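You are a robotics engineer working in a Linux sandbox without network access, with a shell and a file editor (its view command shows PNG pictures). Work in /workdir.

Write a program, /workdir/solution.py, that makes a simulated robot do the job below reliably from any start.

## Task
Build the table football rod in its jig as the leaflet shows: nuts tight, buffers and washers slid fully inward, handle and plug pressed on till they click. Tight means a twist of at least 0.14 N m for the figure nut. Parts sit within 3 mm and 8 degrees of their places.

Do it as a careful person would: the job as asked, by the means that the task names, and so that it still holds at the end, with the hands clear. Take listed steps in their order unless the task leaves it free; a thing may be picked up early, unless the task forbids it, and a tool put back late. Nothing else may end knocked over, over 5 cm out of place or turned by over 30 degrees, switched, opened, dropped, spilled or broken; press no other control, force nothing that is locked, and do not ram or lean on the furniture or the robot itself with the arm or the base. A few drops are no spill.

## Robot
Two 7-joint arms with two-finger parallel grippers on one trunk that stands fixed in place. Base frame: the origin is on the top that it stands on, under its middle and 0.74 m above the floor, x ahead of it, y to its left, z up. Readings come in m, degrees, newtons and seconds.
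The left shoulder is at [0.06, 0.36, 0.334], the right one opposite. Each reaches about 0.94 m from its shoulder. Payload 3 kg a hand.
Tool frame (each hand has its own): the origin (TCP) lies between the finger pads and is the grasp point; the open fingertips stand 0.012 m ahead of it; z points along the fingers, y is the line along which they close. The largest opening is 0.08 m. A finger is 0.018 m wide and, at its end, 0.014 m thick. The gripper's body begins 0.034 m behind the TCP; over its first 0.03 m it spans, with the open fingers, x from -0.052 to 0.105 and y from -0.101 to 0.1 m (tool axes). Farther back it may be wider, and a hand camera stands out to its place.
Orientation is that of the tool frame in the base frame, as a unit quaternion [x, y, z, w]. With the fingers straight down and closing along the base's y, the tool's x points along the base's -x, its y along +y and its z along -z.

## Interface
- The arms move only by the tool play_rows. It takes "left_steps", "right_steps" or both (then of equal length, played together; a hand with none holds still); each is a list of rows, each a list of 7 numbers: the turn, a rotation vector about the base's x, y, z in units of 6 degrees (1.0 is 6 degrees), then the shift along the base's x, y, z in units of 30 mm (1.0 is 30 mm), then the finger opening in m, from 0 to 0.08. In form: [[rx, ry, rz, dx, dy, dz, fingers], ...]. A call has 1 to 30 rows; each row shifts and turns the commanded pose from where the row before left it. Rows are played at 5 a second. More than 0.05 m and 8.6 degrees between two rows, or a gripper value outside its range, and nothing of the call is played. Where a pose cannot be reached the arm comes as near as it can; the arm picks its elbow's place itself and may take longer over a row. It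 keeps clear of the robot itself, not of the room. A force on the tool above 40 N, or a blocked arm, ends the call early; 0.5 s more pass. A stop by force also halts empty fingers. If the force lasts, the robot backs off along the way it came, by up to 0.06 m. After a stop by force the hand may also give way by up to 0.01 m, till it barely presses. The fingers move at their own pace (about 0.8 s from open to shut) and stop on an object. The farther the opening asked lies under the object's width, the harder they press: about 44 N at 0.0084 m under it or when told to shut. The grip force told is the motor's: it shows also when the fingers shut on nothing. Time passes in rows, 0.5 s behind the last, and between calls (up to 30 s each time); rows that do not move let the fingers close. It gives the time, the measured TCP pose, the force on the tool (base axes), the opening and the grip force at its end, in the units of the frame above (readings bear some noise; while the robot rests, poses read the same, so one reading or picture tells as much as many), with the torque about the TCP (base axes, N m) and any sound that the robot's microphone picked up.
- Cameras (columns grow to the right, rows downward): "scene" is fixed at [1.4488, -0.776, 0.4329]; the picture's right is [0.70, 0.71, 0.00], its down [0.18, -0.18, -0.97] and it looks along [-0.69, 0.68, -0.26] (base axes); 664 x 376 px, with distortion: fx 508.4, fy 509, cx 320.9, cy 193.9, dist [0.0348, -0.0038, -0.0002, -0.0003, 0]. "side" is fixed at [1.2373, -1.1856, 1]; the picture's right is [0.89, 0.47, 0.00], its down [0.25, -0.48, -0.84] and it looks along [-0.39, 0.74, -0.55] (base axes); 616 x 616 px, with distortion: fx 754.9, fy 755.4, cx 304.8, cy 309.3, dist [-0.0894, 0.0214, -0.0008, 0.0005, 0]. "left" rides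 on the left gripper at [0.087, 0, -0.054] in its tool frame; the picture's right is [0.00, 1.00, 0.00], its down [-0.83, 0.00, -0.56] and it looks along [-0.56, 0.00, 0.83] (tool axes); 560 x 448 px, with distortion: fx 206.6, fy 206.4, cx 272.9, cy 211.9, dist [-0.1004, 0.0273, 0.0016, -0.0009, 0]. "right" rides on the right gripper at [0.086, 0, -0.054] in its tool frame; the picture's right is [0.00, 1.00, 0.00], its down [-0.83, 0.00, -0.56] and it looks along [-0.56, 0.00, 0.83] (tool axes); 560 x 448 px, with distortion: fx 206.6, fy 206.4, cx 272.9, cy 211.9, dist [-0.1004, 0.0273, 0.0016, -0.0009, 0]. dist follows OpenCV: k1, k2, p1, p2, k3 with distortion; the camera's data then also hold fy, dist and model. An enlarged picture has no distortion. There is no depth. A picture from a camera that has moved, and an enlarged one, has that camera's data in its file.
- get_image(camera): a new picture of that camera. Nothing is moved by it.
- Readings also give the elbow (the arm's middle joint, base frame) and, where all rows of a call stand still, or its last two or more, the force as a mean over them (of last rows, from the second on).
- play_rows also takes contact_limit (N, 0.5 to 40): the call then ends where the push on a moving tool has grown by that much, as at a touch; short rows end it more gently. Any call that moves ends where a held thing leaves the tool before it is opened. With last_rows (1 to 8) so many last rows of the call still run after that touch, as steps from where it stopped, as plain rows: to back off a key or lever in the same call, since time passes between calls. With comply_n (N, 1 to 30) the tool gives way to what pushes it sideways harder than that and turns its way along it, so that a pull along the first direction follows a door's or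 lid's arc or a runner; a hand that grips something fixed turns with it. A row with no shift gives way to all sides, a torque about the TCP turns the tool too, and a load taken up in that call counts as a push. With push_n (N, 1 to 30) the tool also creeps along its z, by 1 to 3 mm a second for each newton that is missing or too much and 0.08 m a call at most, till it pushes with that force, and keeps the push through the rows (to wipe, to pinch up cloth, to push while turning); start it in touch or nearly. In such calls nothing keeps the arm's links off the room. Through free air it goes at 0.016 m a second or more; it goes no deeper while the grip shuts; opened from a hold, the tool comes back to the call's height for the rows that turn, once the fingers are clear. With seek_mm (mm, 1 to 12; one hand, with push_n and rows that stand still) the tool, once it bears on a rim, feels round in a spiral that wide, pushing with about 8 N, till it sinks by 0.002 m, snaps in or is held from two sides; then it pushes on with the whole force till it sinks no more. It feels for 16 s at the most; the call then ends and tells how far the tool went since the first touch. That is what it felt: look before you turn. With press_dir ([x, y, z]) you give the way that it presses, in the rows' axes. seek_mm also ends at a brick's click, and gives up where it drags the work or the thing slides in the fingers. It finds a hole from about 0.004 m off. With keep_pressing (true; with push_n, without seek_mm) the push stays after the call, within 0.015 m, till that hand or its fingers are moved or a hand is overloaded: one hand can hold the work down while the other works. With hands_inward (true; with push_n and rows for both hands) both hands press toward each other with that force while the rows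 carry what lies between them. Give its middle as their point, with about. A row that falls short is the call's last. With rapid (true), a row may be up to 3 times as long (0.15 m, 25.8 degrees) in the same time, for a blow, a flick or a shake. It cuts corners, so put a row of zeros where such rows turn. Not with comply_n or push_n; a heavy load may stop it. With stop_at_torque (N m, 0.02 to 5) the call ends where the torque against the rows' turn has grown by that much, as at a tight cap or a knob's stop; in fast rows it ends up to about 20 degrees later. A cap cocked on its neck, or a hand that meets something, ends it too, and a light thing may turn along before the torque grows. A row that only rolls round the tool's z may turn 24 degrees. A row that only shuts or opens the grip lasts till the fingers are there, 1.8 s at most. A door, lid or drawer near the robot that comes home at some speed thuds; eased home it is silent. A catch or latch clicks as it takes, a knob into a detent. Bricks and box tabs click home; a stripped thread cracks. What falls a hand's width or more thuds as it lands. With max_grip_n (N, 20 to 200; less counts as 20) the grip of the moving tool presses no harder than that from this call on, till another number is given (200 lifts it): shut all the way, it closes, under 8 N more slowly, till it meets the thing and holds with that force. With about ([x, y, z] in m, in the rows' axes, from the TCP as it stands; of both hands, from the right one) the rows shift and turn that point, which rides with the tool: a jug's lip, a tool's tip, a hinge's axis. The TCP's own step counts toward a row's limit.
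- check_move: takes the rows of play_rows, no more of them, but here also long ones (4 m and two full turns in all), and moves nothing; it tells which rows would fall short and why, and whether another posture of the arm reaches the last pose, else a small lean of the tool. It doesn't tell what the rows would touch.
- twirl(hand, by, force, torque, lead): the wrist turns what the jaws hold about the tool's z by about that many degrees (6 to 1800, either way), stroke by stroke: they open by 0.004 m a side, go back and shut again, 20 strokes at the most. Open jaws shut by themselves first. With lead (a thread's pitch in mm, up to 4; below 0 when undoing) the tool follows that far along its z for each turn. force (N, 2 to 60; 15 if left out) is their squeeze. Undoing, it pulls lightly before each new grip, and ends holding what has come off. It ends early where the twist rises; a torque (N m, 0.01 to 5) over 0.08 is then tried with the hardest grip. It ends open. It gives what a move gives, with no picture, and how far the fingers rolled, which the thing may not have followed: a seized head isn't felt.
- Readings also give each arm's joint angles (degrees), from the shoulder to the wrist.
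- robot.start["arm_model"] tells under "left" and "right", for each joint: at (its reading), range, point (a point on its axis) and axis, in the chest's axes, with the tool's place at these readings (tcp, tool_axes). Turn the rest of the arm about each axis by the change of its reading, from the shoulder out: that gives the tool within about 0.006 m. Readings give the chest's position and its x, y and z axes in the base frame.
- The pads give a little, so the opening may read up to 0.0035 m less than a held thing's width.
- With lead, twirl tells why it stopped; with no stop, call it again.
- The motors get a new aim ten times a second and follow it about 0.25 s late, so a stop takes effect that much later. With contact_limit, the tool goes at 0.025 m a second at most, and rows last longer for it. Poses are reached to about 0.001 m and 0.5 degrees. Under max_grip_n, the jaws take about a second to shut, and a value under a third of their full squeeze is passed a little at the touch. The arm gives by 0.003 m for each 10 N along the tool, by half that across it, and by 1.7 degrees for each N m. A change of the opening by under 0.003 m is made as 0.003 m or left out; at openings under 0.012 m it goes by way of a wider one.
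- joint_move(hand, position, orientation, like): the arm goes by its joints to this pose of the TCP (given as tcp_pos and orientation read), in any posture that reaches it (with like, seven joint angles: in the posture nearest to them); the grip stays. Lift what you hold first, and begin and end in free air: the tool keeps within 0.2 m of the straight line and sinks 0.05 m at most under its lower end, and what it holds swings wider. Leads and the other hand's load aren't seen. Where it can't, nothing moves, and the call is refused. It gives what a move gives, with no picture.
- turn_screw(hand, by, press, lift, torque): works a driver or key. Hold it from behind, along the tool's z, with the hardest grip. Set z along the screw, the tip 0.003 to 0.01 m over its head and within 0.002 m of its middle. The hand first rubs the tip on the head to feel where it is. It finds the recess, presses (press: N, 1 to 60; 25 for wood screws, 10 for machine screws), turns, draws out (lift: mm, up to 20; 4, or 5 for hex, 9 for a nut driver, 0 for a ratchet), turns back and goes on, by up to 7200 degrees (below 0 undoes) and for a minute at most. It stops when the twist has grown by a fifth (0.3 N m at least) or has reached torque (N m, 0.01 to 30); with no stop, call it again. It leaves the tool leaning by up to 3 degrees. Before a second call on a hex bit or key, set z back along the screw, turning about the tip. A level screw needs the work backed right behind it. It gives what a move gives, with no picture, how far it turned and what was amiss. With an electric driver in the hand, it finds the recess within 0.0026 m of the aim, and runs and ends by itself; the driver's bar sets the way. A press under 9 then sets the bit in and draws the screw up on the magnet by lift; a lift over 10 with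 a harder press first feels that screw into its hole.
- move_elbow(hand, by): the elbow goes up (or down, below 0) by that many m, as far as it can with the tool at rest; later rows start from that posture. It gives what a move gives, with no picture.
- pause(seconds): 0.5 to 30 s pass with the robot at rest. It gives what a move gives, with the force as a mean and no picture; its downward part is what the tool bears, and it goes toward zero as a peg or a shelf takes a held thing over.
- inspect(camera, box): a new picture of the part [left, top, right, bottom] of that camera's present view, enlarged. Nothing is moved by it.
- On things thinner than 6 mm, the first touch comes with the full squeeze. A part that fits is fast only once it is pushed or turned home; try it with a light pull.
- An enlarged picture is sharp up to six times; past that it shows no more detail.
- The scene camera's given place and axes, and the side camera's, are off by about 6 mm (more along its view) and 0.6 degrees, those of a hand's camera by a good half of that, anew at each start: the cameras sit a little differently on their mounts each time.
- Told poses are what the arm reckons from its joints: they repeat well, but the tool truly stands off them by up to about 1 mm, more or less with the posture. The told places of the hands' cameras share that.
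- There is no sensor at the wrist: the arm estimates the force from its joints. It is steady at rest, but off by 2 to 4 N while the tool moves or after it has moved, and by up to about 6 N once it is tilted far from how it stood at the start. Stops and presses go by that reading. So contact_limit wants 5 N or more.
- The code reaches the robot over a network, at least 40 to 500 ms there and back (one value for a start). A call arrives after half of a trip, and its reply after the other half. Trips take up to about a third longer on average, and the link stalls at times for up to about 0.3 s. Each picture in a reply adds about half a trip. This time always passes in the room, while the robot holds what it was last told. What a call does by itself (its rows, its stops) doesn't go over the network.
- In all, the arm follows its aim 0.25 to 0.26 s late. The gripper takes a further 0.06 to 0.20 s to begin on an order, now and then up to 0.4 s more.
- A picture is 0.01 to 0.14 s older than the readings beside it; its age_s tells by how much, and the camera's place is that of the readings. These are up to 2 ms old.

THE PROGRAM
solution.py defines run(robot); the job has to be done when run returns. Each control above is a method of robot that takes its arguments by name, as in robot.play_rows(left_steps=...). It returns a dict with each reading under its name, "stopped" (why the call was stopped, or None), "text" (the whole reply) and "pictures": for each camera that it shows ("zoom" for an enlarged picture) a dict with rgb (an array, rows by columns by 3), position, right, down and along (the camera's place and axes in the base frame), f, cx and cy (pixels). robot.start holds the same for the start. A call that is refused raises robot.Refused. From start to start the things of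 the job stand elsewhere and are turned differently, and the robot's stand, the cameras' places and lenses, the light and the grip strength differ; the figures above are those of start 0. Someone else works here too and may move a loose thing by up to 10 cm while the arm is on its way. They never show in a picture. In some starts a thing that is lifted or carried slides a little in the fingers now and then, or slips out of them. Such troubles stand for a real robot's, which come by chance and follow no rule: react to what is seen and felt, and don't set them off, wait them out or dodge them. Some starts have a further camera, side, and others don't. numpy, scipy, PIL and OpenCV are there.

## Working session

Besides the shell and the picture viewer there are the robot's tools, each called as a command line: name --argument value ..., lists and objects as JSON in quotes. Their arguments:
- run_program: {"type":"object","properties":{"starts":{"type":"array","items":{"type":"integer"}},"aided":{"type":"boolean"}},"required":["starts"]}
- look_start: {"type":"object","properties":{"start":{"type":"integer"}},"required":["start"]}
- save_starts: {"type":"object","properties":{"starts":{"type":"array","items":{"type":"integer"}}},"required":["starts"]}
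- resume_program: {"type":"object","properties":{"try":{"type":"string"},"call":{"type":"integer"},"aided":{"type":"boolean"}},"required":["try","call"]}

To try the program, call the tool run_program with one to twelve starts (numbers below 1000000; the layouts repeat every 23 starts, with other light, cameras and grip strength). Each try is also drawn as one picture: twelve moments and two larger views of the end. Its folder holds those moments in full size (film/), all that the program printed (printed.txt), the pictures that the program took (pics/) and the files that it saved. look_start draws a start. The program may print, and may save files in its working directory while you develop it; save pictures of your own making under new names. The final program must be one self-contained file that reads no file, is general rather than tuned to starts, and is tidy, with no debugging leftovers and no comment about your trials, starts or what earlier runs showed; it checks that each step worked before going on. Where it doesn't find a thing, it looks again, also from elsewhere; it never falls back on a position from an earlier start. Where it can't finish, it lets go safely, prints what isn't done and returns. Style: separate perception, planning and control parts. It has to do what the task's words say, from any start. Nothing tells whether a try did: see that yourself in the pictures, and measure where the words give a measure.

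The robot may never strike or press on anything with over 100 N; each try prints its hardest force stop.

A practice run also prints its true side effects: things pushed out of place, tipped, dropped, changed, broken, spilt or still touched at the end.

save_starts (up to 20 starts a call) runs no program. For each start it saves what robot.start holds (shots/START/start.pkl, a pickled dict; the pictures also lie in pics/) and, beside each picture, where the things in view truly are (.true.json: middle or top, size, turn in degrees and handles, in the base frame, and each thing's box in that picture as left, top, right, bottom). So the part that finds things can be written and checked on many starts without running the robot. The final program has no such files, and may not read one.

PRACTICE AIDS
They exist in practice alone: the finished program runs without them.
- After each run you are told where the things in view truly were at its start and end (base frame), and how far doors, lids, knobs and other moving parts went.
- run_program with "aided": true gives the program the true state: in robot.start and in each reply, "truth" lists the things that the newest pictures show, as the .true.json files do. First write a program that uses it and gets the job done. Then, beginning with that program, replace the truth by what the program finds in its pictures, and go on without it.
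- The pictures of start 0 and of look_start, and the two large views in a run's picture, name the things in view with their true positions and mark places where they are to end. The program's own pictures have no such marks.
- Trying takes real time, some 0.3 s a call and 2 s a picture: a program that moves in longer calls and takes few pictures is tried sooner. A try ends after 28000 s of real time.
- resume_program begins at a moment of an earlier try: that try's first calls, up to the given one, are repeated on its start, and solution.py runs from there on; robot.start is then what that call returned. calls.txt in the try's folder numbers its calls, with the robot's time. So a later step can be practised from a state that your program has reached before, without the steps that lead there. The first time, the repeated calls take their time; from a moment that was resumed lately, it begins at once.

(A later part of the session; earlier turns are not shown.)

```bash
cd /workdir && cat src/b_perception.py
```

```text
# ============================================================================
# Perception
# ============================================================================

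# Each cue is higher on the thing that it names than on what lies around it.
CUES = {"red": lambda r, g, b: r - g,
        "wood": lambda r, g, b: r - b,
        "brass": lambda r, g, b: (r + g) / 2 - b,
        "dark": lambda r, g, b: -(r + g + b) / 3,
        "white": lambda r, g, b: 150 * np.log(r / g) + 45 * np.log(np.minimum(g, 100)),
        "hole": lambda r, g, b: -r}


class View:
    """A picture of a hand camera, with the tool's pose and the camera's mount."""

    def __init__(self, picture, tool, mount, gap):
        self.rgb = picture["rgb"]
        self.focal = np.array([picture["f"], picture.get("fy", picture["f"])])
        self.middle = np.array([picture["cx"], picture["cy"]])
        self.dist = np.array(picture.get("dist", np.zeros(5)), float)
        self.tool, self.mount, self.gap = tool, mount, gap
        self._cues = {}

    @property
    def camera(self):
        return self.tool @ self.mount

    @property
    def size(self):
        return np.array(self.rgb.shape[1::-1])

    def pixels(self, local):
        """Pixels of points given in the camera's frame."""
        depth = np.maximum(local[:, 2], 0.005)
        x, y = np.clip(local[:, 0] / depth, -3, 3), np.clip(local[:, 1] / depth, -3, 3)
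        k1, k2, p1, p2, k3 = self.dist
        r2 = x * x + y * y
        radial = 1 + r2 * (k1 + r2 * (k2 + r2 * k3))
        bent = np.c_[x * radial + 2 * p1 * x * y + p2 * (r2 + 2 * x * x),
                     y * radial + p1 * (r2 + 2 * y * y) + 2 * p2 * x * y]
        return bent * self.focal + self.middle

    def project(self, points):
        return self.pixels(apply(inverse(self.camera), np.atleast_2d(points)))

    def cue(self, name):
        if name not in self._cues:
            mixed = CUES[name](*cv2.split(self.rgb.astype(np.float32) + 8))
            self._cues[name] = cv2.GaussianBlur(mixed, (0, 0), 1.0)
        return self._cues[name]

    def hand_outlines(self):
        to_camera = inverse(self.mount)
        return [hull(self.pixels(apply(to_camera, piece.points)))[1] for piece in hand_shape(self.gap)]


def sample(image, pixels):
    pixels = pixels.astype(np.float32)
    return cv2.remap(image, pixels[..., 0], pixels[..., 1], cv2.INTER_LINEAR, borderMode=cv2.BORDER_REPLICATE)


def hull(pixels):
    index = cv2.convexHull(pixels.astype(np.float32), returnPoints=False)[:, 0]
    return index, pixels[index]


def depth_inside(polygon, pixels):
    """How far pixels lie inside a convex polygon; negative outside."""
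    edges = np.roll(polygon, -1, axis=0) - polygon
    sizes = np.linalg.norm(edges, axis=1)
    real = sizes > 1e-6
    if not real.any():
        return np.full(len(pixels), -np.inf)
    outward = np.c_[edges[real, 1], -edges[real, 0]] / sizes[real, None]
    return -(pixels @ outward.T - (polygon[real] * outward).sum(axis=1)).max(axis=1)


def outline(view, shape, to_camera, spacing=4.0):
    """Points on the shape's visible outline, as (cue, points in its frame, outward normals)."""
    local = [apply(to_camera, piece.points) for piece in shape]
    hulls = [hull(view.pixels(points)) for points in local]
    hand = view.hand_outlines()
    found = []
    for piece, points, (index, polygon) in zip(shape, local, hulls):
        if piece.cue is None:
            continue
        if piece.normal is not None:
            sight = points.mean(axis=0)
            if (to_camera[:3, :3] @ piece.normal) @ sight > -0.2 * length(sight):
                continue
        edges = np.roll(polygon, -1, axis=0) - polygon
        sizes = np.linalg.norm(edges, axis=1)
        run = np.r_[0, np.cumsum(sizes)]
        along = np.arange(spacing / 2, run[-1], max(spacing, run[-1] / 1000))
        k = np.searchsorted(run, along, side="right") - 1
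        part = (along - run[k]) / sizes[k]
        pixels = polygon[k] + edges[k] * part[:, None]
        normals = np.c_[edges[k, 1], -edges[k, 0]] / sizes[k, None]
        seen = ((pixels > 4) & (pixels < view.size - 5)).all(axis=1)
        covers = hand + [h[1] for other, h in zip(shape, hulls)
                         if other is not piece and other.normal is None and piece.normal is None]
        for cover in covers:
            seen &= depth_inside(cover, pixels + 3 * normals) < -1.5
        a, b = index[k][seen], np.roll(index, -1)[k][seen]
        part = part[seen] * points[a, 2] / (part[seen] * points[a, 2] + (1 - part[seen]) * points[b, 2])
        if len(a):
            on_part = piece.points[a] + (piece.points[b] - piece.points[a]) * part[:, None]
            found.append((piece.cue, on_part, normals[seen]))
    return found


def find_edges(image, pixels, normals, reach):
    """Along each normal, the offset of the cue's steepest drop, and whether there is one."""
    steps = np.arange(-reach - 1, reach + 1.01, 0.5)
    profile = sample(image, pixels[:, None] + normals[:, None] * steps[:, None])
    drop, steps = (profile[:, :-4] - profile[:, 4:]) / 2, steps[2:-2]
    rows = np.arange(len(pixels))
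    best = np.clip(np.argmax(drop * (1 - 0.4 * (steps / reach) ** 2), axis=1), 1, len(steps) - 2)
    for _ in range(3):
        uphill = (drop[rows, best + 1] > drop[rows, best]).astype(int) - (drop[rows, best - 1] > drop[rows, best])
        best = np.clip(best + uphill, 1, len(steps) - 2)
    before, peak, after = drop[rows, best - 1], drop[rows, best], drop[rows, best + 1]
    offset = steps[best] + 0.25 * (before - after) / np.minimum(before - 2 * peak + after, -1e-6)
    return offset, (peak > 1.2) & (peak >= before) & (peak >= after)


def edge_matches(view, shape, to_camera, reach):
    """Outline points, their normals and the edges found for them; also how many were sought."""
    matches, sought = [(np.zeros((0, 3)), np.zeros((0, 2)), np.zeros((0, 2)))], 0
    for cue, points, normals in outline(view, shape, to_camera):
        pixels = view.pixels(apply(to_camera, points))
        offset, found = find_edges(view.cue(cue), pixels, normals, reach)
        matches.append((points[found], normals[found], (pixels + normals * offset[:, None])[found]))
        sought += len(points)
    return [np.concatenate(column) for column in zip(*matches)], sought


def shifted_matches(view, shape, to_camera, radius):
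    """Matches from sliding the whole outline over the picture to where it fits best."""
    groups = outline(view, shape, to_camera, spacing=8.0)
    if not groups:
        return np.zeros((0, 3)), np.zeros((0, 2)), np.zeros((0, 2))
    sight = to_camera[:3, :3] @ np.vstack([g[1] for g in groups]).mean(axis=0) + origin(to_camera)
    reach = min(radius * view.focal[0] / max(sight[2], 0.02), 140.0)
    stride = max(1.5, reach / 30)
    grid = np.arange(-reach, reach + stride, stride)
    slides = np.stack(np.meshgrid(grid, grid), axis=-1).reshape(-1, 2)
    score = -0.02 * sum(len(g[1]) for g in groups) * (slides ** 2).sum(axis=1) / reach ** 2
    for cue, points, normals in groups:
        pixels = view.pixels(apply(to_camera, points))[:, None] + slides
        across = (1.0 + stride) * normals[:, None]
        score += np.tanh((sample(view.cue(cue), pixels - across) - sample(view.cue(cue), pixels + across)) / 15).sum(0)
    points, normals = (np.vstack([g[k] for g in groups]) for k in (1, 2))
    return points, normals, view.pixels(apply(to_camera, points)) + slides[np.argmax(score)]


def align(views, shape, place, spread, search, reaches=(12, 8, 5, 3, 3)):
    """Fits parameters so that the shape's outline lies on the edges in all views.

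    place(x, k) gives the shape's pose in camera k; x is expected within spread of zero.
    Each view may stand a little off its told place, and edges may all show a little too far out or in.
    Returns x and, for each view, the share of the outline that met an edge.
    """
    count, wobbles = len(spread), len(views) > 1
    spread = np.r_[spread, [0.2 * MM] * 3 * len(views) * wobbles, 0.3]
    x = np.zeros(len(spread))

    def placed(x, k):
        return shift(*x[count + 3 * k:count + 3 * k + 3 * wobbles]) @ place(x, k)

    def misses(x, matches):
        return [((view.pixels(apply(placed(x, k), points)) - edges) * normals).sum(axis=1) + x[-1]
                for k, (view, (points, normals, edges)) in enumerate(zip(views, matches))]

    def improved(x, matches, scale, weight):
        for _ in range(2):
            miss = np.concatenate(misses(x, matches))
            slope = np.array([np.concatenate(misses(x + 1e-3 * step, matches)) - miss
                              for step in np.diag(spread)]).T * 1e3
            change = np.zeros(len(x))
            for _ in range(8):
                trust = weight / (1 + ((miss + slope @ change) / scale) ** 2)
                change = -np.linalg.solve(slope.T @ (slope * trust[:, None]) + np.eye(len(x)),
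                                          slope.T @ (trust * miss) + x / spread)
            x = x + change * spread
        return x

    if search:
        x = improved(x, [shifted_matches(view, shape, place(x, k), search) for k, view in enumerate(views)], 50, 0.02)
    for reach in reaches:
        matches, sought = zip(*(edge_matches(view, shape, placed(x, k), reach) for k, view in enumerate(views)))
        x = improved(x, matches, max(reach / 4, 0.7), 0.1)
    shares = [(np.abs(miss) < 1.5).sum() / max(total, 20) for miss, total in zip(misses(x, matches), sought)]
    return x[:count], shares


def fit_pose(views, shape, guess, spread, search=5 * MM, axes=np.eye(4)):
    """The pose near the guess at which the shape matches the views, and the share of outline that matches.

    spread gives the guess's uncertainty along and about the axes, by default those of the base.
    """
    frame = moved(axes, origin(guess) - origin(axes))
    cameras, within = [inverse(view.camera) @ frame for view in views], inverse(frame) @ guess
    x, shares = align(views, shape, lambda x, k: cameras[k] @ twist(x) @ within, spread, search)
    return frame @ twist(x) @ within, min(shares)


def with_covers(shape, pose, covers):
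    """The shape, with the parts that stand before it as pieces that hide its outline."""
    return shape + [Piece(apply(inverse(pose), points)) for part in covers for points in part.outlines]


def held_pose(view, kind, held):
    """The pose in the tool frame of the part between the fingers, or None. It may have slid or swung."""
    shape = kind.shape
    if kind is BUFFER:
        squash = min(1.0, (view.gap + MM) / np.ptp(kind.points[:, 0]))
        shape = [Piece(piece.points * (squash, 1, 1), piece.cue) for piece in shape]
    tries = [(0, 5 * MM, (1.5 * MM, 0.3 * MM, 0.7 * MM, 0.7, 2, 0.7))]
    tries += [(swing, 14 * MM, (6 * MM, 0.3 * MM, 3 * MM, 1.5, 8, 1.5)) for swing in (0, -15, 15, -30, 30)]
    best, share = None, 0.45
    for swing, search, spread in tries:
        fit = fit_pose([view], shape, view.tool @ turn(y=swing) @ held, spread, search, view.tool)
        if fit[1] > share + (0.0 if best is None else 0.1):
            best, share = inverse(view.tool) @ fit[0], fit[1]
        if share > 0.8:
            break
    return best


def calibrate(views, nest):
    """The camera's true mount, and the nest's pose, from views of a nest at different wrist angles."""
    told = views[0].mount
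    spread = [5 * MM] * 3 + [0.5] * 3 + [6 * MM] * 3 + [0.1, 0.1, 2.0]

    def place(x, k):
        return inverse(views[k].tool @ told @ twist(x[:6])) @ nest @ twist(x[6:12])

    x, shares = align(views, NEST.shape, place, spread, 16 * MM, (14, 10, 7, 5, 3, 3))
    return told @ twist(x[:6]), nest @ twist(x[6:12]), min(shares)


def ramp(values, low, high):
    return np.clip((values - low) / (high - low), 0, 1)


def narrower(image, cells):
    """The image without its patches that are wider than so many cells."""
    return cv2.morphologyEx(image, cv2.MORPH_TOPHAT, cv2.getStructuringElement(cv2.MORPH_ELLIPSE, (cells, cells)))


def grown(mask, cells):
    return cv2.dilate(mask, cv2.getStructuringElement(cv2.MORPH_ELLIPSE, (2 * cells + 1, 2 * cells + 1)))


class Chart:
    """A picture redrawn as a map of the bench, with its colours sorted by comparing them to the mat's."""

    CELL = 2 * MM
    CORNER = np.array([0.16, -0.64])
    CELLS = (320, 640)

    def __init__(self, view, mat, covers=(), plate=None):
        """covers are outlines of known things, which are left out; on the plate dark and white tell nothing."""
        self.eye, self.mat, self.level = origin(view.camera), mat, mat + 12 * MM
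        cells = np.indices(self.CELLS).reshape(2, -1).T
        points = np.c_[self.CORNER + cells * self.CELL, np.full(len(cells), self.level)]
        pixels = view.project(points)
        seen = ((pixels > 1) & (pixels < view.size - 2)).all(axis=1)
        seen &= np.linalg.norm((points - self.eye)[:, :2], axis=1) < 1.3 * (self.eye[2] - self.level)
        for cover in view.hand_outlines():
            seen[seen] = depth_inside(cover, pixels[seen]) < -3
        self.seen = seen.reshape(self.CELLS)
        self.colours = self.sorted_colours(sample(view.rgb, pixels.reshape(*self.CELLS, 2)).astype(np.float32) + 4)
        covered = grown(self.drawn([self.shadow(points) for points in covers]), 2)
        self.colours = {name: image * (1 - covered) for name, image in self.colours.items()}
        if plate is not None:
            for name in ("dark", "white", "other"):
                self.colours[name] *= 1 - grown(self.drawn([self.shadow(plate)]), 3)

    def shadow(self, points):
        """Where the points appear on the map."""
        return self.eye + (points - self.eye) * (self.eye[2] - self.level) / (self.eye[2] - points[:, 2:])

    def sorted_colours(self, rgb):
        bright = rgb.mean(axis=2)
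        redness, yellowness = np.log(rgb[..., 0] / rgb[..., 1]), np.log(rgb[..., 1] / rgb[..., 2])
        lit = self.seen & (bright > 0.65 * np.percentile(bright[self.seen], 75))
        greenest = lit & (redness < np.percentile(redness[lit], 40))
        redness, yellowness = redness - np.median(redness[greenest]), yellowness - np.median(yellowness[greenest])
        mat = (lit & (np.abs(redness) < 0.045) & (np.abs(yellowness) < 0.045)).astype(np.uint8)
        mat = cv2.morphologyEx(mat, cv2.MORPH_OPEN, np.ones((7, 7)))
        self.on_mat = cv2.fillConvexPoly(np.zeros_like(mat), cv2.convexHull(cv2.findNonZero(mat)), 1)
        weight = np.float32(mat + 1e-3 * lit + 1e-6)
        bright /= cv2.GaussianBlur(bright * weight, (0, 0), 12) / cv2.GaussianBlur(weight, (0, 0), 12)
        red = ramp(redness, 0.45, 0.7)
        brass = ramp(yellowness, 0.4, 0.6) * (1 - red)
        wood = ramp(redness, 0.17, 0.25) * ramp(yellowness, 0.1, 0.18) * (1 - red) * (1 - brass)
        grey = (1 - red) * (1 - brass) * (1 - wood)
        other = np.maximum(ramp(np.hypot(redness, yellowness), 0.04, 0.08), ramp(np.abs(np.log(bright)), 0.35, 0.55))
        colours = {"red": red, "brass": brass, "wood": wood, "other": other,
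                   "dark": narrower(grey * ramp(bright, 0.85, 0.5), 29),
                   "white": narrower(grey * ramp(bright, 0.95, 1.25) * ramp(redness, 0.03, 0.07), 17)}
        return {name: np.float32(image * grown(self.on_mat, 3) * self.seen) for name, image in colours.items()}

    @classmethod
    def drawn(cls, polygons, size=None):
        """The union of convex polygons, on the map's cells or on a patch of that many cells about the origin."""
        image = np.zeros(cls.CELLS if size is None else (size, size), np.uint8)
        corner = cls.CORNER if size is None else -(size // 2) * cls.CELL
        for points in polygons:
            cells = hull((points[:, :2] - corner) / cls.CELL)[1]
            cv2.fillConvexPoly(image, np.round(cells[:, ::-1] * 16).astype(np.int32), 1, shift=4)
        return image

    def likeness(self, look, pose, colours):
        """For every cell, how well the look in that pose over it matches the colours: 1 at best."""
        outlines = [apply(pose, piece.points) for piece in look]
        size = 2 * int(np.abs(np.vstack(outlines)[:, :2]).max() / self.CELL) + 17
        body = self.drawn(outlines, size)
        around = grown(body, 6) - grown(body, 2)
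        scores = []
        for cue in {piece.cue for piece in look}:
            inside = self.drawn([points for points, piece in zip(outlines, look) if piece.cue == cue], size)
            inside = inside if inside.sum() < 100 else cv2.erode(inside, np.ones((3, 3)))
            if cue == "mat":
                scores.append(1 - cv2.filter2D(colours["other"], -1, np.float32(inside / inside.sum())))
            else:
                scores.append(cv2.filter2D(colours[cue], -1, np.float32(inside / inside.sum() - around / around.sum())))
        return (np.mean(scores, axis=0) + np.min(scores, axis=0)) / 2

    def sightings(self, kinds, least=0.45):
        """The parts that seem to show, likeliest first. What an earlier kind explains is hidden from later ones."""
        colours, found = dict(self.colours), []
        for kind in kinds:
            poses = [turn(z=yaw) @ lie for lie, repeat in kind.lies for yaw in np.arange(0, max(repeat, 1), 7.5)]
            best, which = np.zeros(self.CELLS, np.float32), np.zeros(self.CELLS, int)
            for k, pose in enumerate(poses):
                score = self.likeness(kind.look, pose, colours)
                which[score > best], best = k, np.maximum(best, score)
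            while best.max() > least:
                cell = np.unravel_index(np.argmax(best), self.CELLS)
                pose = shift(*(self.CORNER + np.array(cell) * self.CELL), self.mat) @ poses[which[cell]]
                outlines = [apply(pose, piece.points) for piece in kind.look if piece.cue != "mat"]
                middle = (outlines[0][:, 2].min() + outlines[0][:, 2].max()) / 2
                parallax = (self.eye - origin(pose))[:2] * (middle - self.level) / (self.eye[2] - self.level)
                found.append(Part(kind, moved(pose, [*parallax, 0])))
                body = self.drawn(outlines + Part(kind, pose).outlines)
                if best[cell] > 0.7:
                    colours = {name: image * (1 - grown(body, 3)) for name, image in colours.items()}
                best[grown(body, 6) > 0] = 0
        return found


def shows_stud(view, top_face):
    """Whether bright steel stands in the middle of a figure half's upper face, and not a dark hole."""
    green = view.rgb[..., 1].astype(np.float32)
    middle, around = (np.median(sample(green, view.project(apply(top_face, disc(radius, 0)))[None]))
                      for radius in (1.3, 7))
    return middle > around + 10


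def groove_depth(view, handle):
    """How clearly the handle's two grooves show where they belong, toward its +y end."""
    along, around = np.meshgrid(np.arange(0, 48, 0.25), np.radians(np.arange(-25, 26, 5)))
    eye = apply(inverse(handle), origin(view.camera))
    around += np.arctan2(eye[0], eye[2])
    points = np.stack([16 * np.sin(around), along, 16 * np.cos(around)], axis=-1) * MM
    pixels = view.project(apply(handle, points.reshape(-1, 3))).reshape(*along.shape, 2)
    profile = sample(view.rgb.mean(axis=2, dtype=np.float32), pixels).mean(axis=0)
    dips = median_filter(profile, 17, mode="nearest") - profile
    return sum(dips[np.abs(along[0] - groove) < 2.5].max() for groove in (10, 38))


def lying_spread(kind):
    tilt = 3.0 if kind is PLUG else 0.1
    return 6 * MM, 6 * MM, 0.1 * MM, tilt, tilt, 8.0


def recognised(view, seen, mat):
    """The part that a close-up shows where one was seen from afar, or None."""
    kind, fits = seen.kind, []
    for lie, repeat in kind.lies:
        yaws = [heading(seen.pose)] if np.ptp(kind.points, axis=0).max() > 0.05 else range(0, max(repeat, 1), 30)
        fits += [fit_pose([view], [*kind.shape, *kind.stand], shift(*origin(seen.pose)[:2], mat) @ turn(z=yaw) @ lie,
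                          lying_spread(kind), 9 * MM) for yaw in yaws]
    pose, share = max(fits, key=lambda fit: fit[1])
    if kind is FRONT and shows_stud(view, pose @ shift(z=HALF_THICKNESS)):
        kind = BACK
        pose, share = fit_pose([view], kind.shape, pose @ shift(z=HALF_THICKNESS), lying_spread(kind))
    if kind is HANDLE:
        pose = max(pose, pose @ turn(z=180), key=lambda handle: groove_depth(view, handle))
    return Part(kind, pose) if share > 0.55 else None


def cross_hole(view, guess, reach=9):
    """The middle of the mouth of one of the rod's cross holes, or None if none shows within reach millimetres.

    The guess lies on the rod's axis, with y along the rod and z along the hole. Chrome mirrors
    the room in streaks along the rod, and the hole's rim is the one thing that cuts across them.
    """
    step, half = 0.1, 42
    x, y = np.meshgrid(*[np.arange(-reach - half * step, reach + half * step, step)] * 2)
    points = apply(guess, np.stack([x, y, np.full_like(x, 6.8)], axis=-1) * MM)
    pixels = view.project(points.reshape(-1, 3)).reshape(*x.shape, 2)
    skin = cv2.GaussianBlur(sample(view.rgb, pixels).astype(np.float32), (0, 0), 1.5)
    cuts = np.linalg.norm(np.gradient(skin, axis=0), axis=2)
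    cuts /= cuts + 3
    u, v = np.meshgrid(*[np.arange(-half, half + 1) * step] * 2)
    radius = np.hypot(u, v) + 1e-9
    rim, beyond = (np.exp(-((radius - r) / 0.15) ** 2) * np.abs(v) / radius for r in (3.2, 3.9))
    score = cv2.filter2D(cuts, -1, np.float32(rim / rim.sum() - beyond / beyond.sum()))[half:-half, half:-half]
    best = tuple(np.array(np.unravel_index(np.argmax(score), score.shape)) + half)
    return points[best] if score.max() > 0.2 else None
```

```bash
cd /workdir && cat src/c_planning.py
```

```text
# ============================================================================
# Planning
# ============================================================================

@dataclass
class Grip:
    """Where the TCP goes in a part's frame, the width there, the tool's yaws, and how much less the jaws open."""
    point: tuple
    width: float
    yaws: tuple = (0, 180)
    squeeze: float = 10 * MM

    def tools(self, pose):
        spot = apply(pose, np.array(self.point) * MM)
        return [tool_down(spot, heading(pose) + yaw) for yaw in self.yaws]


ACROSS = (90, -90)
FITTING_GRIPS = {BACK: Grip((1, 0, 0.5), 30 * MM),
                 FRONT: Grip((17.5, 0, 13.8), 30 * MM),
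                 NUT: Grip((0, 0, 14.5), 21 * MM, tuple(range(0, 360, 45))),
                 BUFFER: Grip((0, 0, 5), 27 * MM, ACROSS, 3 * MM),
                 WASHER: Grip((0, 0, 5), 27 * MM, ACROSS),
                 HANDLE: Grip((0, 0, 4), 32 * MM, ACROSS),
                 PLUG: Grip((0, 10.5, 5), 27 * MM, ACROSS),
                 ROD: Grip((0, 0, 3), 14 * MM, ACROSS)}
FIGURE_WIDTHS = {1: 30 * MM, 17.5: 30 * MM, -14: 30 * MM, -31: 18 * MM, 47: 14 * MM, 70: 24 * MM}


def shifting_grips(kind):
    """Grips that are good enough to lay a part elsewhere."""
    grip = FITTING_GRIPS[kind]
    if kind in (BACK, FRONT):
        return [Grip((x, 0, grip.point[2]), width) for x, width in FIGURE_WIDTHS.items()]
    return [grip]


def footprint(part, by=(0, 0, 0)):
    return Chart.drawn([points + by for points in part.outlines])


class Relief:
    """How high things stand over each cell of the chart."""

    def __init__(self, ground, parts):
        self.heights = ground.copy()
        for points in (points for part in parts for points in part.outlines):
            inside = Chart.drawn([points]) > 0
            self.heights[inside] = np.maximum(self.heights[inside], points[:, 2].max())

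    def lets_hand_in(self, tool, gap):
        points = apply(tool, hand_underside(gap))
        cells = np.round((points[:, :2] - Chart.CORNER) / Chart.CELL).astype(int)
        return (points[:, 2] > self.heights[tuple(np.clip(cells, 0, np.array(Chart.CELLS) - 1).T)]).all()


class Bench:
    """What is known of the bench: the jig, the parts fitted in it, the loose parts and their stands."""

    def __init__(self, jig):
        self.jig = jig
        self.mat = jig[2, 3] - NEST_ABOVE_MAT
        self.plate = Part(PLATE, jig)
        self.nests = [Part(NEST, jig @ shift(y=k * NEST_PITCH)) for k in (-1, 0, 1)]
        self.fitted, self.loose = [], []
        self.on_mat = np.zeros(Chart.CELLS, bool)
        self.wood = np.zeros(Chart.CELLS, bool)
        self.rests = np.zeros(Chart.CELLS, bool)

    @property
    def clear_height(self):
        """At this height of the TCP a hand and its load pass over everything."""
        return self.jig[2, 3] + 70 * MM

    def seat(self, k):
        """Where the halves of figure k belong, counted from the right."""
        return self.nests[k].pose @ SEAT_IN_NEST

    def outward(self, side, distance):
        """The pose on the fitted rod's axis that far from its middle hole, with y toward that side's end."""
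        return self.seat(1) @ turn(z=90 - 90 * side) @ shift(y=distance)

    def ring_seat(self, kind, side):
        """A buffer stops at the outer nest, a washer at the buffer."""
        inner = 2 * HALF_LENGTHS[BUFFER] if kind is WASHER else 0
        return self.outward(side, NEST_PITCH + RING_STOP + inner + HALF_LENGTHS[kind])

    def all_of(self, *kinds):
        return [part for part in self.loose if part.kind in kinds]

    def relief(self, without=(), coming=()):
        ground = self.mat + np.where(self.wood, np.where(self.rests, 31 * MM, 6 * MM), 0)
        parts = [self.plate, *self.nests, *self.fitted, *self.loose, *coming]
        return Relief(ground, [part for part in parts if part not in without])

    def relief_with_figures(self, without):
        """The relief as it will be when the rod and the figures lie in the jig."""
        halves = [Part(kind, self.seat(k)) for kind in (BACK, FRONT) for k in range(3)]
        return self.relief([*without, *self.all_of(ROD)], [*halves, Part(ROD, self.seat(1) @ BAND_FROM_MIDDLE_HOLE)])

    def bare_mat(self, *reliefs):
        return self.on_mat & np.all([relief.heights < self.mat + MM for relief in reliefs], axis=0)

    @property
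    def rods(self):
        return [part for part in self.loose + self.fitted if part.kind is ROD]

    def sliding_room(self, part):
        """Where the part can slide on the mat; it passes under the rod."""
        return self.bare_mat(self.relief([part, *self.rods])) | (grown(footprint(part), 1) > 0)


def viewpoint(mount, target, yaw, angle, distance, lean=(0, 0)):
    """The tool pose from which the camera sees the target at that angle to the fingers."""
    local = origin(mount) + distance * np.array([-np.sin(np.radians(angle)), 0, np.cos(np.radians(angle))])
    return shift(*target) @ turn(z=yaw) @ FINGERS_DOWN @ turn(*lean) @ shift(*-local)


def calibration_poses(arm, nest):
    """Views of a nest that differ enough in yaw and lean to tell the camera's mount."""
    views = [(80, 20, 0, 0.16), (80, 45, -20, 0.2), (0, 15, 0, 0.16), (0, 45, 0, 0.2), (0, 45, 25, 0.16),
             (0, 10, -25, 0.16), (-90, 45, 0, 0.2), (-90, 20, 0, 0.16)]
    return [viewpoint(arm.mount, origin(nest), yaw * arm.side, angle, distance, (0, lean))
            for yaw, angle, lean, distance in views]


def survey_pose(arm, x, y):
    """The camera looks down on the whole depth of the mat from over this spot."""
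    return viewpoint(arm.mount, (x, y, 0), 0, 17, 0.34, (0, 17))


def camera_over(arm, yaw, target, height):
    """The upright tool pose at that yaw and height from which the camera looks almost straight down on the target."""
    return tool_down((*target[:2], height), yaw) @ shift(-0.88 * arm.mount[0, 3])


def wrist_strain(arm, *tools):
    """How far the tool poses turn the wrist from the middle of its range."""
    return max(abs(arm.wrist_turn(tool)) for tool in tools)


def way_in(relief, arm, grip, pose, later=None):
    """The best (tool pose, opening) for the grip on a part, or None if the hand does not fit in.

    later is the pose that the part is to get, for which the wrist must have room too.
    """
    def strain(tool):
        return wrist_strain(arm, tool, tool if later is None else later @ inverse(pose) @ tool)

    for tool in sorted(grip.tools(pose), key=strain):
        for play in (14 * MM, 10 * MM, 6 * MM):
            if strain(tool) < 145 and relief.lets_hand_in(tool, grip.width + play + 2 * MM):
                return tool, grip.width + play
    return None


def way_out(bench, part, tool, gap):
    """The shift that draws a part out from under the rod, so that it can be lifted; None if there is no room."""
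    under = grown(Chart.drawn([points for rod in bench.rods for points in rod.outlines]), 3) > 0
    if not under[footprint(part) > 0].any():
        return np.zeros(3)
    relief, room = bench.relief([part]), bench.sliding_room(part)
    ways = [origin(turn(z=angle) @ shift(1)) for angle in range(0, 360, 20)]
    for distance in np.arange(1, 16) * 5 * MM:
        ways = [way for way in ways if room[footprint(part, distance * way) > 0].all()
                and relief.lets_hand_in(moved(tool, distance * way), gap)]
        for way in ways:
            if not under[footprint(part, distance * way) > 0].any():
                return distance * way
    return None


def shifting_grip(relief, arm, kind, pose):
    return next((grip for grip in shifting_grips(kind) if way_in(relief, arm, grip, pose)), None)


def free_place(bench, arm):
    """The nearest pose on the mat at which the arm can lay down its load and take it again for fitting."""
    kind, taken = arm.load.kind, arm.load.taken
    now, later = bench.relief(), bench.relief_with_figures([])
    taboo = np.uint8(~bench.bare_mat(now, later))
    places = []
    for yaw in range(0, 360, 45):
        pose = turn(z=yaw - heading(taken)) @ shift(*-origin(taken)[:2]) @ taken
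        if wrist_strain(arm, pose @ inverse(arm.load.pose)) < 140:
            needed = grown(Chart.drawn(Part(kind, pose).outlines, 101), 6)
            for cell in np.argwhere(cv2.dilate(taboo, needed)[::4, ::4] == 0) * 4:
                places.append(moved(pose, [*(Chart.CORNER + cell * Chart.CELL), 0]))
    for pose in sorted(places, key=lambda pose: length(origin(pose) - origin(taken))):
        tools = FITTING_GRIPS[kind].tools(pose)
        if now.lets_hand_in(pose @ inverse(arm.load.pose), arm.load.grip.width + 20 * MM) and any(
                later.lets_hand_in(tool, 56 * MM) and wrist_strain(arm, tool) < 140 for tool in tools):
            return pose
    return None


def nudges(bench, part):
    """Ways to swing a figure half round by pushing its foot or head aside: (tool poses, push, pose after)."""
    for distance, (x, pivot), side in itertools.product((14, 22, 32), ((67, -7), (47, -12), (-38, 25)), (-1, 1)):
        width = FIGURE_WIDTHS[min(FIGURE_WIDTHS, key=lambda place: abs(place - x))]
        swing = -side * np.degrees(np.arctan(distance / (x - pivot)))
        tools = [at_height(tool_down(apply(part.pose, (x * MM, side * (width / 2 + reach + 3.5 * MM), 0)),
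                                     heading(part.pose) + yaw), bench.mat + FINGERTIP + 2 * MM)
                 for reach, yaws in ((FINGER_EDGE, ACROSS), (FINGER_BACK, (0, 180))) for yaw in yaws]
        yield (tools, -side * (distance + 3.5) * MM * part.pose[:3, 1],
               part.pose @ shift(pivot * MM) @ turn(z=swing) @ shift(-pivot * MM))


def nudge_plan(bench, arm, part):
    """For a figure half that no grip fits, the (tool pose, push, pose after) that frees it, or None."""
    whole, relief, room = bench.relief(), bench.relief([part]), bench.sliding_room(part)
    for tools, push, after in nudges(bench, part):
        if room[footprint(Part(part.kind, after)) > 0].all() and shifting_grip(relief, arm, part.kind, after):
            for tool in sorted(tools, key=lambda tool: wrist_strain(arm, tool)):
                if wrist_strain(arm, tool) < 145 and whole.lets_hand_in(tool, 0) and all(
                        relief.lets_hand_in(moved(tool, k * push), 0) for k in (0.5, 1)):
                    return tool, push, after
    return None


def search_pattern(way, step):
    """Offsets across the way of an insertion, nearest first."""
    first = np.array([0.0, 0.0, -1.0]) if abs(way[2]) < 0.7 else np.array([0.0, 1.0, 0.0])
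    spots = [(0, 0), (1, 0), (-1, 0), (0, 1), (0, -1), (1, 1), (1, -1), (-1, 1), (-1, -1), (2, 0), (-2, 0)]
    return [step * (a * first + b * np.cross(way, first)) for a, b in spots]
```

```bash
cd /workdir && cat src/d_control.py
```

```text
# ============================================================================
# Control
# ============================================================================

ROW_SHIFT, ROW_TURN, ROW_GRID, ROWS_PER_CALL = 30 * MM, 6.0, 0.1 * MM, 30
TRAVEL, CARRY, NEAR, CREEP = 40 * MM, 25 * MM, 5 * MM, 1 * MM
WIDE_OPEN = 80 * MM
WRIST_MIDDLE = -45.0
SWING_HEIGHT = 0.17


@dataclass
class Load:
    """A held part: its pose in the tool frame, the grip on it and the pose from which it was taken."""
    kind: Kind
    pose: np.ndarray
    grip: Grip
    taken: np.ndarray


class Arm:
    """One arm with its hand camera. Keeps track of the commanded pose, from which the rows count."""

    def __init__(self, robot, name, readings):
        self.robot, self.name, self.readings = robot, name, readings
        self.side = 1 if name == "left" else -1
        self.aim, self.doubt = self.pose, 0.3
        self.opening, self.load, self.heard = WIDE_OPEN, None, ""
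        self.lens = robot.start["pictures"][name]
        camera = np.eye(4)
        axes = np.c_[self.lens["right"], self.lens["down"], self.lens["along"]]
        camera[:3, :3], camera[:3, 3] = Rotation.from_matrix(axes).as_matrix(), self.lens["position"]
        self.mount = inverse(self.pose) @ camera
        self.shoulder = np.add(readings["chest position"], readings["arm_model"][name]["point"][0])

    @property
    def pose(self):
        pose = shift(*self.readings[self.name + "_tcp_pos"])
        pose[:3, :3] = Rotation.from_quat(self.readings[self.name + "_orientation"]).as_matrix()
        return pose

    @property
    def gap(self):
        return self.readings[self.name + "_finger_gap"]

    @property
    def force(self):
        return np.array(self.readings[self.name + "_contact_force"])

    def bearing(self, tool):
        x, y, _ = origin(tool) - self.shoulder
        return np.degrees(np.arctan2(y, x))

    def wrist_turn(self, tool):
        """How far from the middle of its range the last joint stands at this tool pose, with the elbow up."""
        return wrapped(self.side * (tool_yaw(tool) - self.bearing(tool)) - WRIST_MIDDLE)

    def yaw(self, tool):
        """The tool's yaw, counted within the wrist's range."""
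        return self.bearing(tool) + self.side * (self.wrist_turn(tool) + WRIST_MIDDLE)

    def steps_to(self, goal, pace):
        """How many rows the way from the commanded pose to the goal takes."""
        gap = difference(goal, self.aim)
        swing = max(abs(self.yaw(goal) - self.yaw(self.aim)), length(gap[3:]))
        return int(max(1, np.ceil(length(gap[:3]) / pace), np.ceil(swing / min(7.5, 1.0 + 300 * pace))))

    def rows_through(self, poses):
        """Rows that lead the commanded pose through the poses."""
        rows = []
        for pose in poses:
            step = difference(pose, self.aim)
            step = np.r_[np.round(step[:3] / ROW_GRID) * ROW_GRID, np.round(step[3:], 2)]
            self.aim = shift(*(origin(self.aim) + step[:3])) @ turn(*step[3:]) @ shift(*-origin(self.aim)) @ self.aim
            rows.append([*(step[3:] / ROW_TURN).tolist(), *(step[:3] / ROW_SHIFT).tolist(), float(self.opening)])
        return rows

    def rows_to(self, goal, count):
        """Rows along a straight line, with the yaw going the way that the wrist allows."""
        start, yaws = self.aim, (self.yaw(self.aim), self.yaw(goal))
        leans = [turn(z=-yaw) @ shift(*-origin(pose)) @ pose for yaw, pose in zip(yaws, (start, goal))]
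        lean_change = rotation_vector(leans[1] @ inverse(leans[0]))
        return self.rows_through(
            shift(*((1 - t) * origin(start) + t * origin(goal))) @ turn(z=(1 - t) * yaws[0] + t * yaws[1])
            @ turn(*(t * lean_change)) @ leans[0] for t in np.arange(1, count + 1) / count)

    def still_rows(self, count):
        return [[0.0] * 6 + [float(self.opening)]] * count

    def note(self, reply):
        self.readings.update(reply)
        self.heard += str(reply.get("heard") or "")
        return reply

    def lose_aim(self):
        """After a stop the commanded pose is wherever the robot left it."""
        self.aim, self.doubt = self.pose, 25.0

    def play(self, rows, **limits):
        return play({self: rows}, **limits)

    def trust_reading(self):
        """At rest in free air the reading scatters about the commanded pose, so it tells where that is."""
        gain = self.doubt / (self.doubt + 1.0)
        step = gain * difference(self.pose, self.aim)
        self.aim = shift(*(origin(self.aim) + step[:3])) @ turn(*step[3:]) @ shift(*-origin(self.aim)) @ self.aim
        self.doubt = self.doubt * (1 - gain) + 0.02

    def move(self, *goals, pace=TRAVEL, settle=4):
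        move({self: goals}, pace, settle)

    def swing(self, goal):
        """Goes to the goal by the joints, into the posture with the elbow up."""
        if self.aim[2, 3] < SWING_HEIGHT - 2 * MM:
            self.move(at_height(self.aim, SWING_HEIGHT), settle=0)
        posture = [-self.side * self.bearing(goal), 10, 0, 135, 0, 40, self.wrist_turn(goal) + WRIST_MIDDLE]
        reply = self.note(self.robot.joint_move(
            hand=self.name, position=origin(goal).tolist(), like=[float(angle) for angle in posture],
            orientation=Rotation.from_matrix(goal[:3, :3]).as_quat().tolist()))
        if reply["stopped"]:
            self.lose_aim()
            raise Trouble(f"a move was stopped: {reply['stopped']}")
        self.aim, self.doubt = goal, 1.0

    def travel(self, goal, height, pace=TRAVEL):
        """Goes to the goal by way of that height. Rows wind the arm up in time, so long empty ways go by the joints."""
        if not self.load and (length(origin(goal) - origin(self.aim)) > 0.2
                              or abs(self.readings[self.name + "_joint angles"][2]) > 45):
            self.swing(at_height(goal, max(goal[2, 3], SWING_HEIGHT)))
        over = [at_height(pose, height) for pose in (self.aim, goal) if pose[2, 3] < height - 2 * MM]
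        self.move(*over, goal, pace=pace)

    def feel(self, goal, pace, limit):
        """Goes toward the goal till the push has grown by the limit; returns why it stopped, or None."""
        return play(rows_along({self: [goal]}, pace, 2), contact_limit=limit)

    def set_fingers(self, opening):
        self.opening = float(np.clip(opening, 0, WIDE_OPEN))
        self.play(self.still_rows(3))

    def holds(self, grip):
        return -4.5 * MM < self.gap - grip.width < 1.5 * MM and self.readings[self.name + "_finger_force"] > 1.5

    def let_go(self, width):
        self.load = None
        self.set_fingers(width + 10 * MM)

    def press(self, way, travel, force):
        """Pushes on along the way in short steps, up to that force; returns whether something clicked."""
        self.heard, start, unloaded = "", self.aim, self.force
        for distance in np.arange(1.5 * MM, travel, 1.5 * MM):
            stopped = play(rows_along({self: [moved(start, distance * way)]}, CREEP, 2))
            if self.clicked or stopped or (unloaded - self.force) @ way > force:
                break
        self.move(moved(self.aim, (origin(self.pose) - origin(self.aim)) @ way * way), pace=NEAR)
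        return self.clicked

    @property
    def clicked(self):
        return "snap" in self.heard or "click" in self.heard

    def twirl(self, angle, torque):
        """Turns a nut down; returns whether the twist has reached the torque."""
        reply = self.note(self.robot.twirl(hand=self.name, by=float(np.clip(angle, 6, 1800)), force=40,
                                           torque=torque, lead=THREAD_PITCH / MM))
        self.opening = float(np.clip(self.gap, 0, WIDE_OPEN))
        self.lose_aim()
        return "torque asked" in (reply["stopped"] or "")

    def picture(self):
        picture = self.robot.get_image(camera=self.name)["pictures"][self.name]
        return View(picture, self.pose, self.mount, self.gap)

    def close_up(self, points, margin=8):
        """An enlarged picture of the part of the view in which the points lie."""
        whole = View(self.lens, self.pose, self.mount, self.gap)
        pixels = whole.project(points)
        low = np.clip(pixels.min(axis=0) - margin, 0, whole.size - 24)
        high = np.clip(pixels.max(axis=0) + margin, low + 20, whole.size - 1)
        reply = self.robot.inspect(camera=self.name, box=[int(v) for v in (*low, *high)])
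        return View(reply["pictures"]["zoom"], self.pose, self.mount, self.gap)


def rows_along(ways, pace, settle):
    """For each arm, rows through its goals; the arms keep in step."""
    rows = {arm: [] for arm in ways}
    for goals in zip(*ways.values()):
        count = max(arm.steps_to(goal, pace) for arm, goal in zip(ways, goals))
        for arm, goal in zip(ways, goals):
            rows[arm] += arm.rows_to(goal, count)
    return {arm: rows[arm] + arm.still_rows(settle) for arm in ways}


def play(rows, **limits):
    """Plays each arm's rows; returns why they were stopped, or None."""
    lead = next(iter(rows))
    for first in range(0, len(rows[lead]), ROWS_PER_CALL):
        steps = {arm.name + "_steps": rows[arm][first:first + ROWS_PER_CALL] for arm in rows}
        reply = lead.note(lead.robot.play_rows(**steps, **limits))
        if reply["stopped"]:
            for arm in rows:
                arm.lose_aim()
            return reply["stopped"]
    return None


def move(ways, pace=TRAVEL, settle=4):
    """Moves each arm through free air along its goals."""
    stopped = play(rows_along(ways, pace, settle))
    if stopped:
        raise Trouble(f"a move was stopped: {stopped}")
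    for arm in ways:
        miss = difference(arm.pose, arm.aim)
        if length(miss[:3]) > 8 * MM or length(miss[3:]) > 3.0:
            arm.lose_aim()
            raise Trouble(f"the {arm.name} arm fell short of its goal")
        if settle:
            arm.trust_reading()
```

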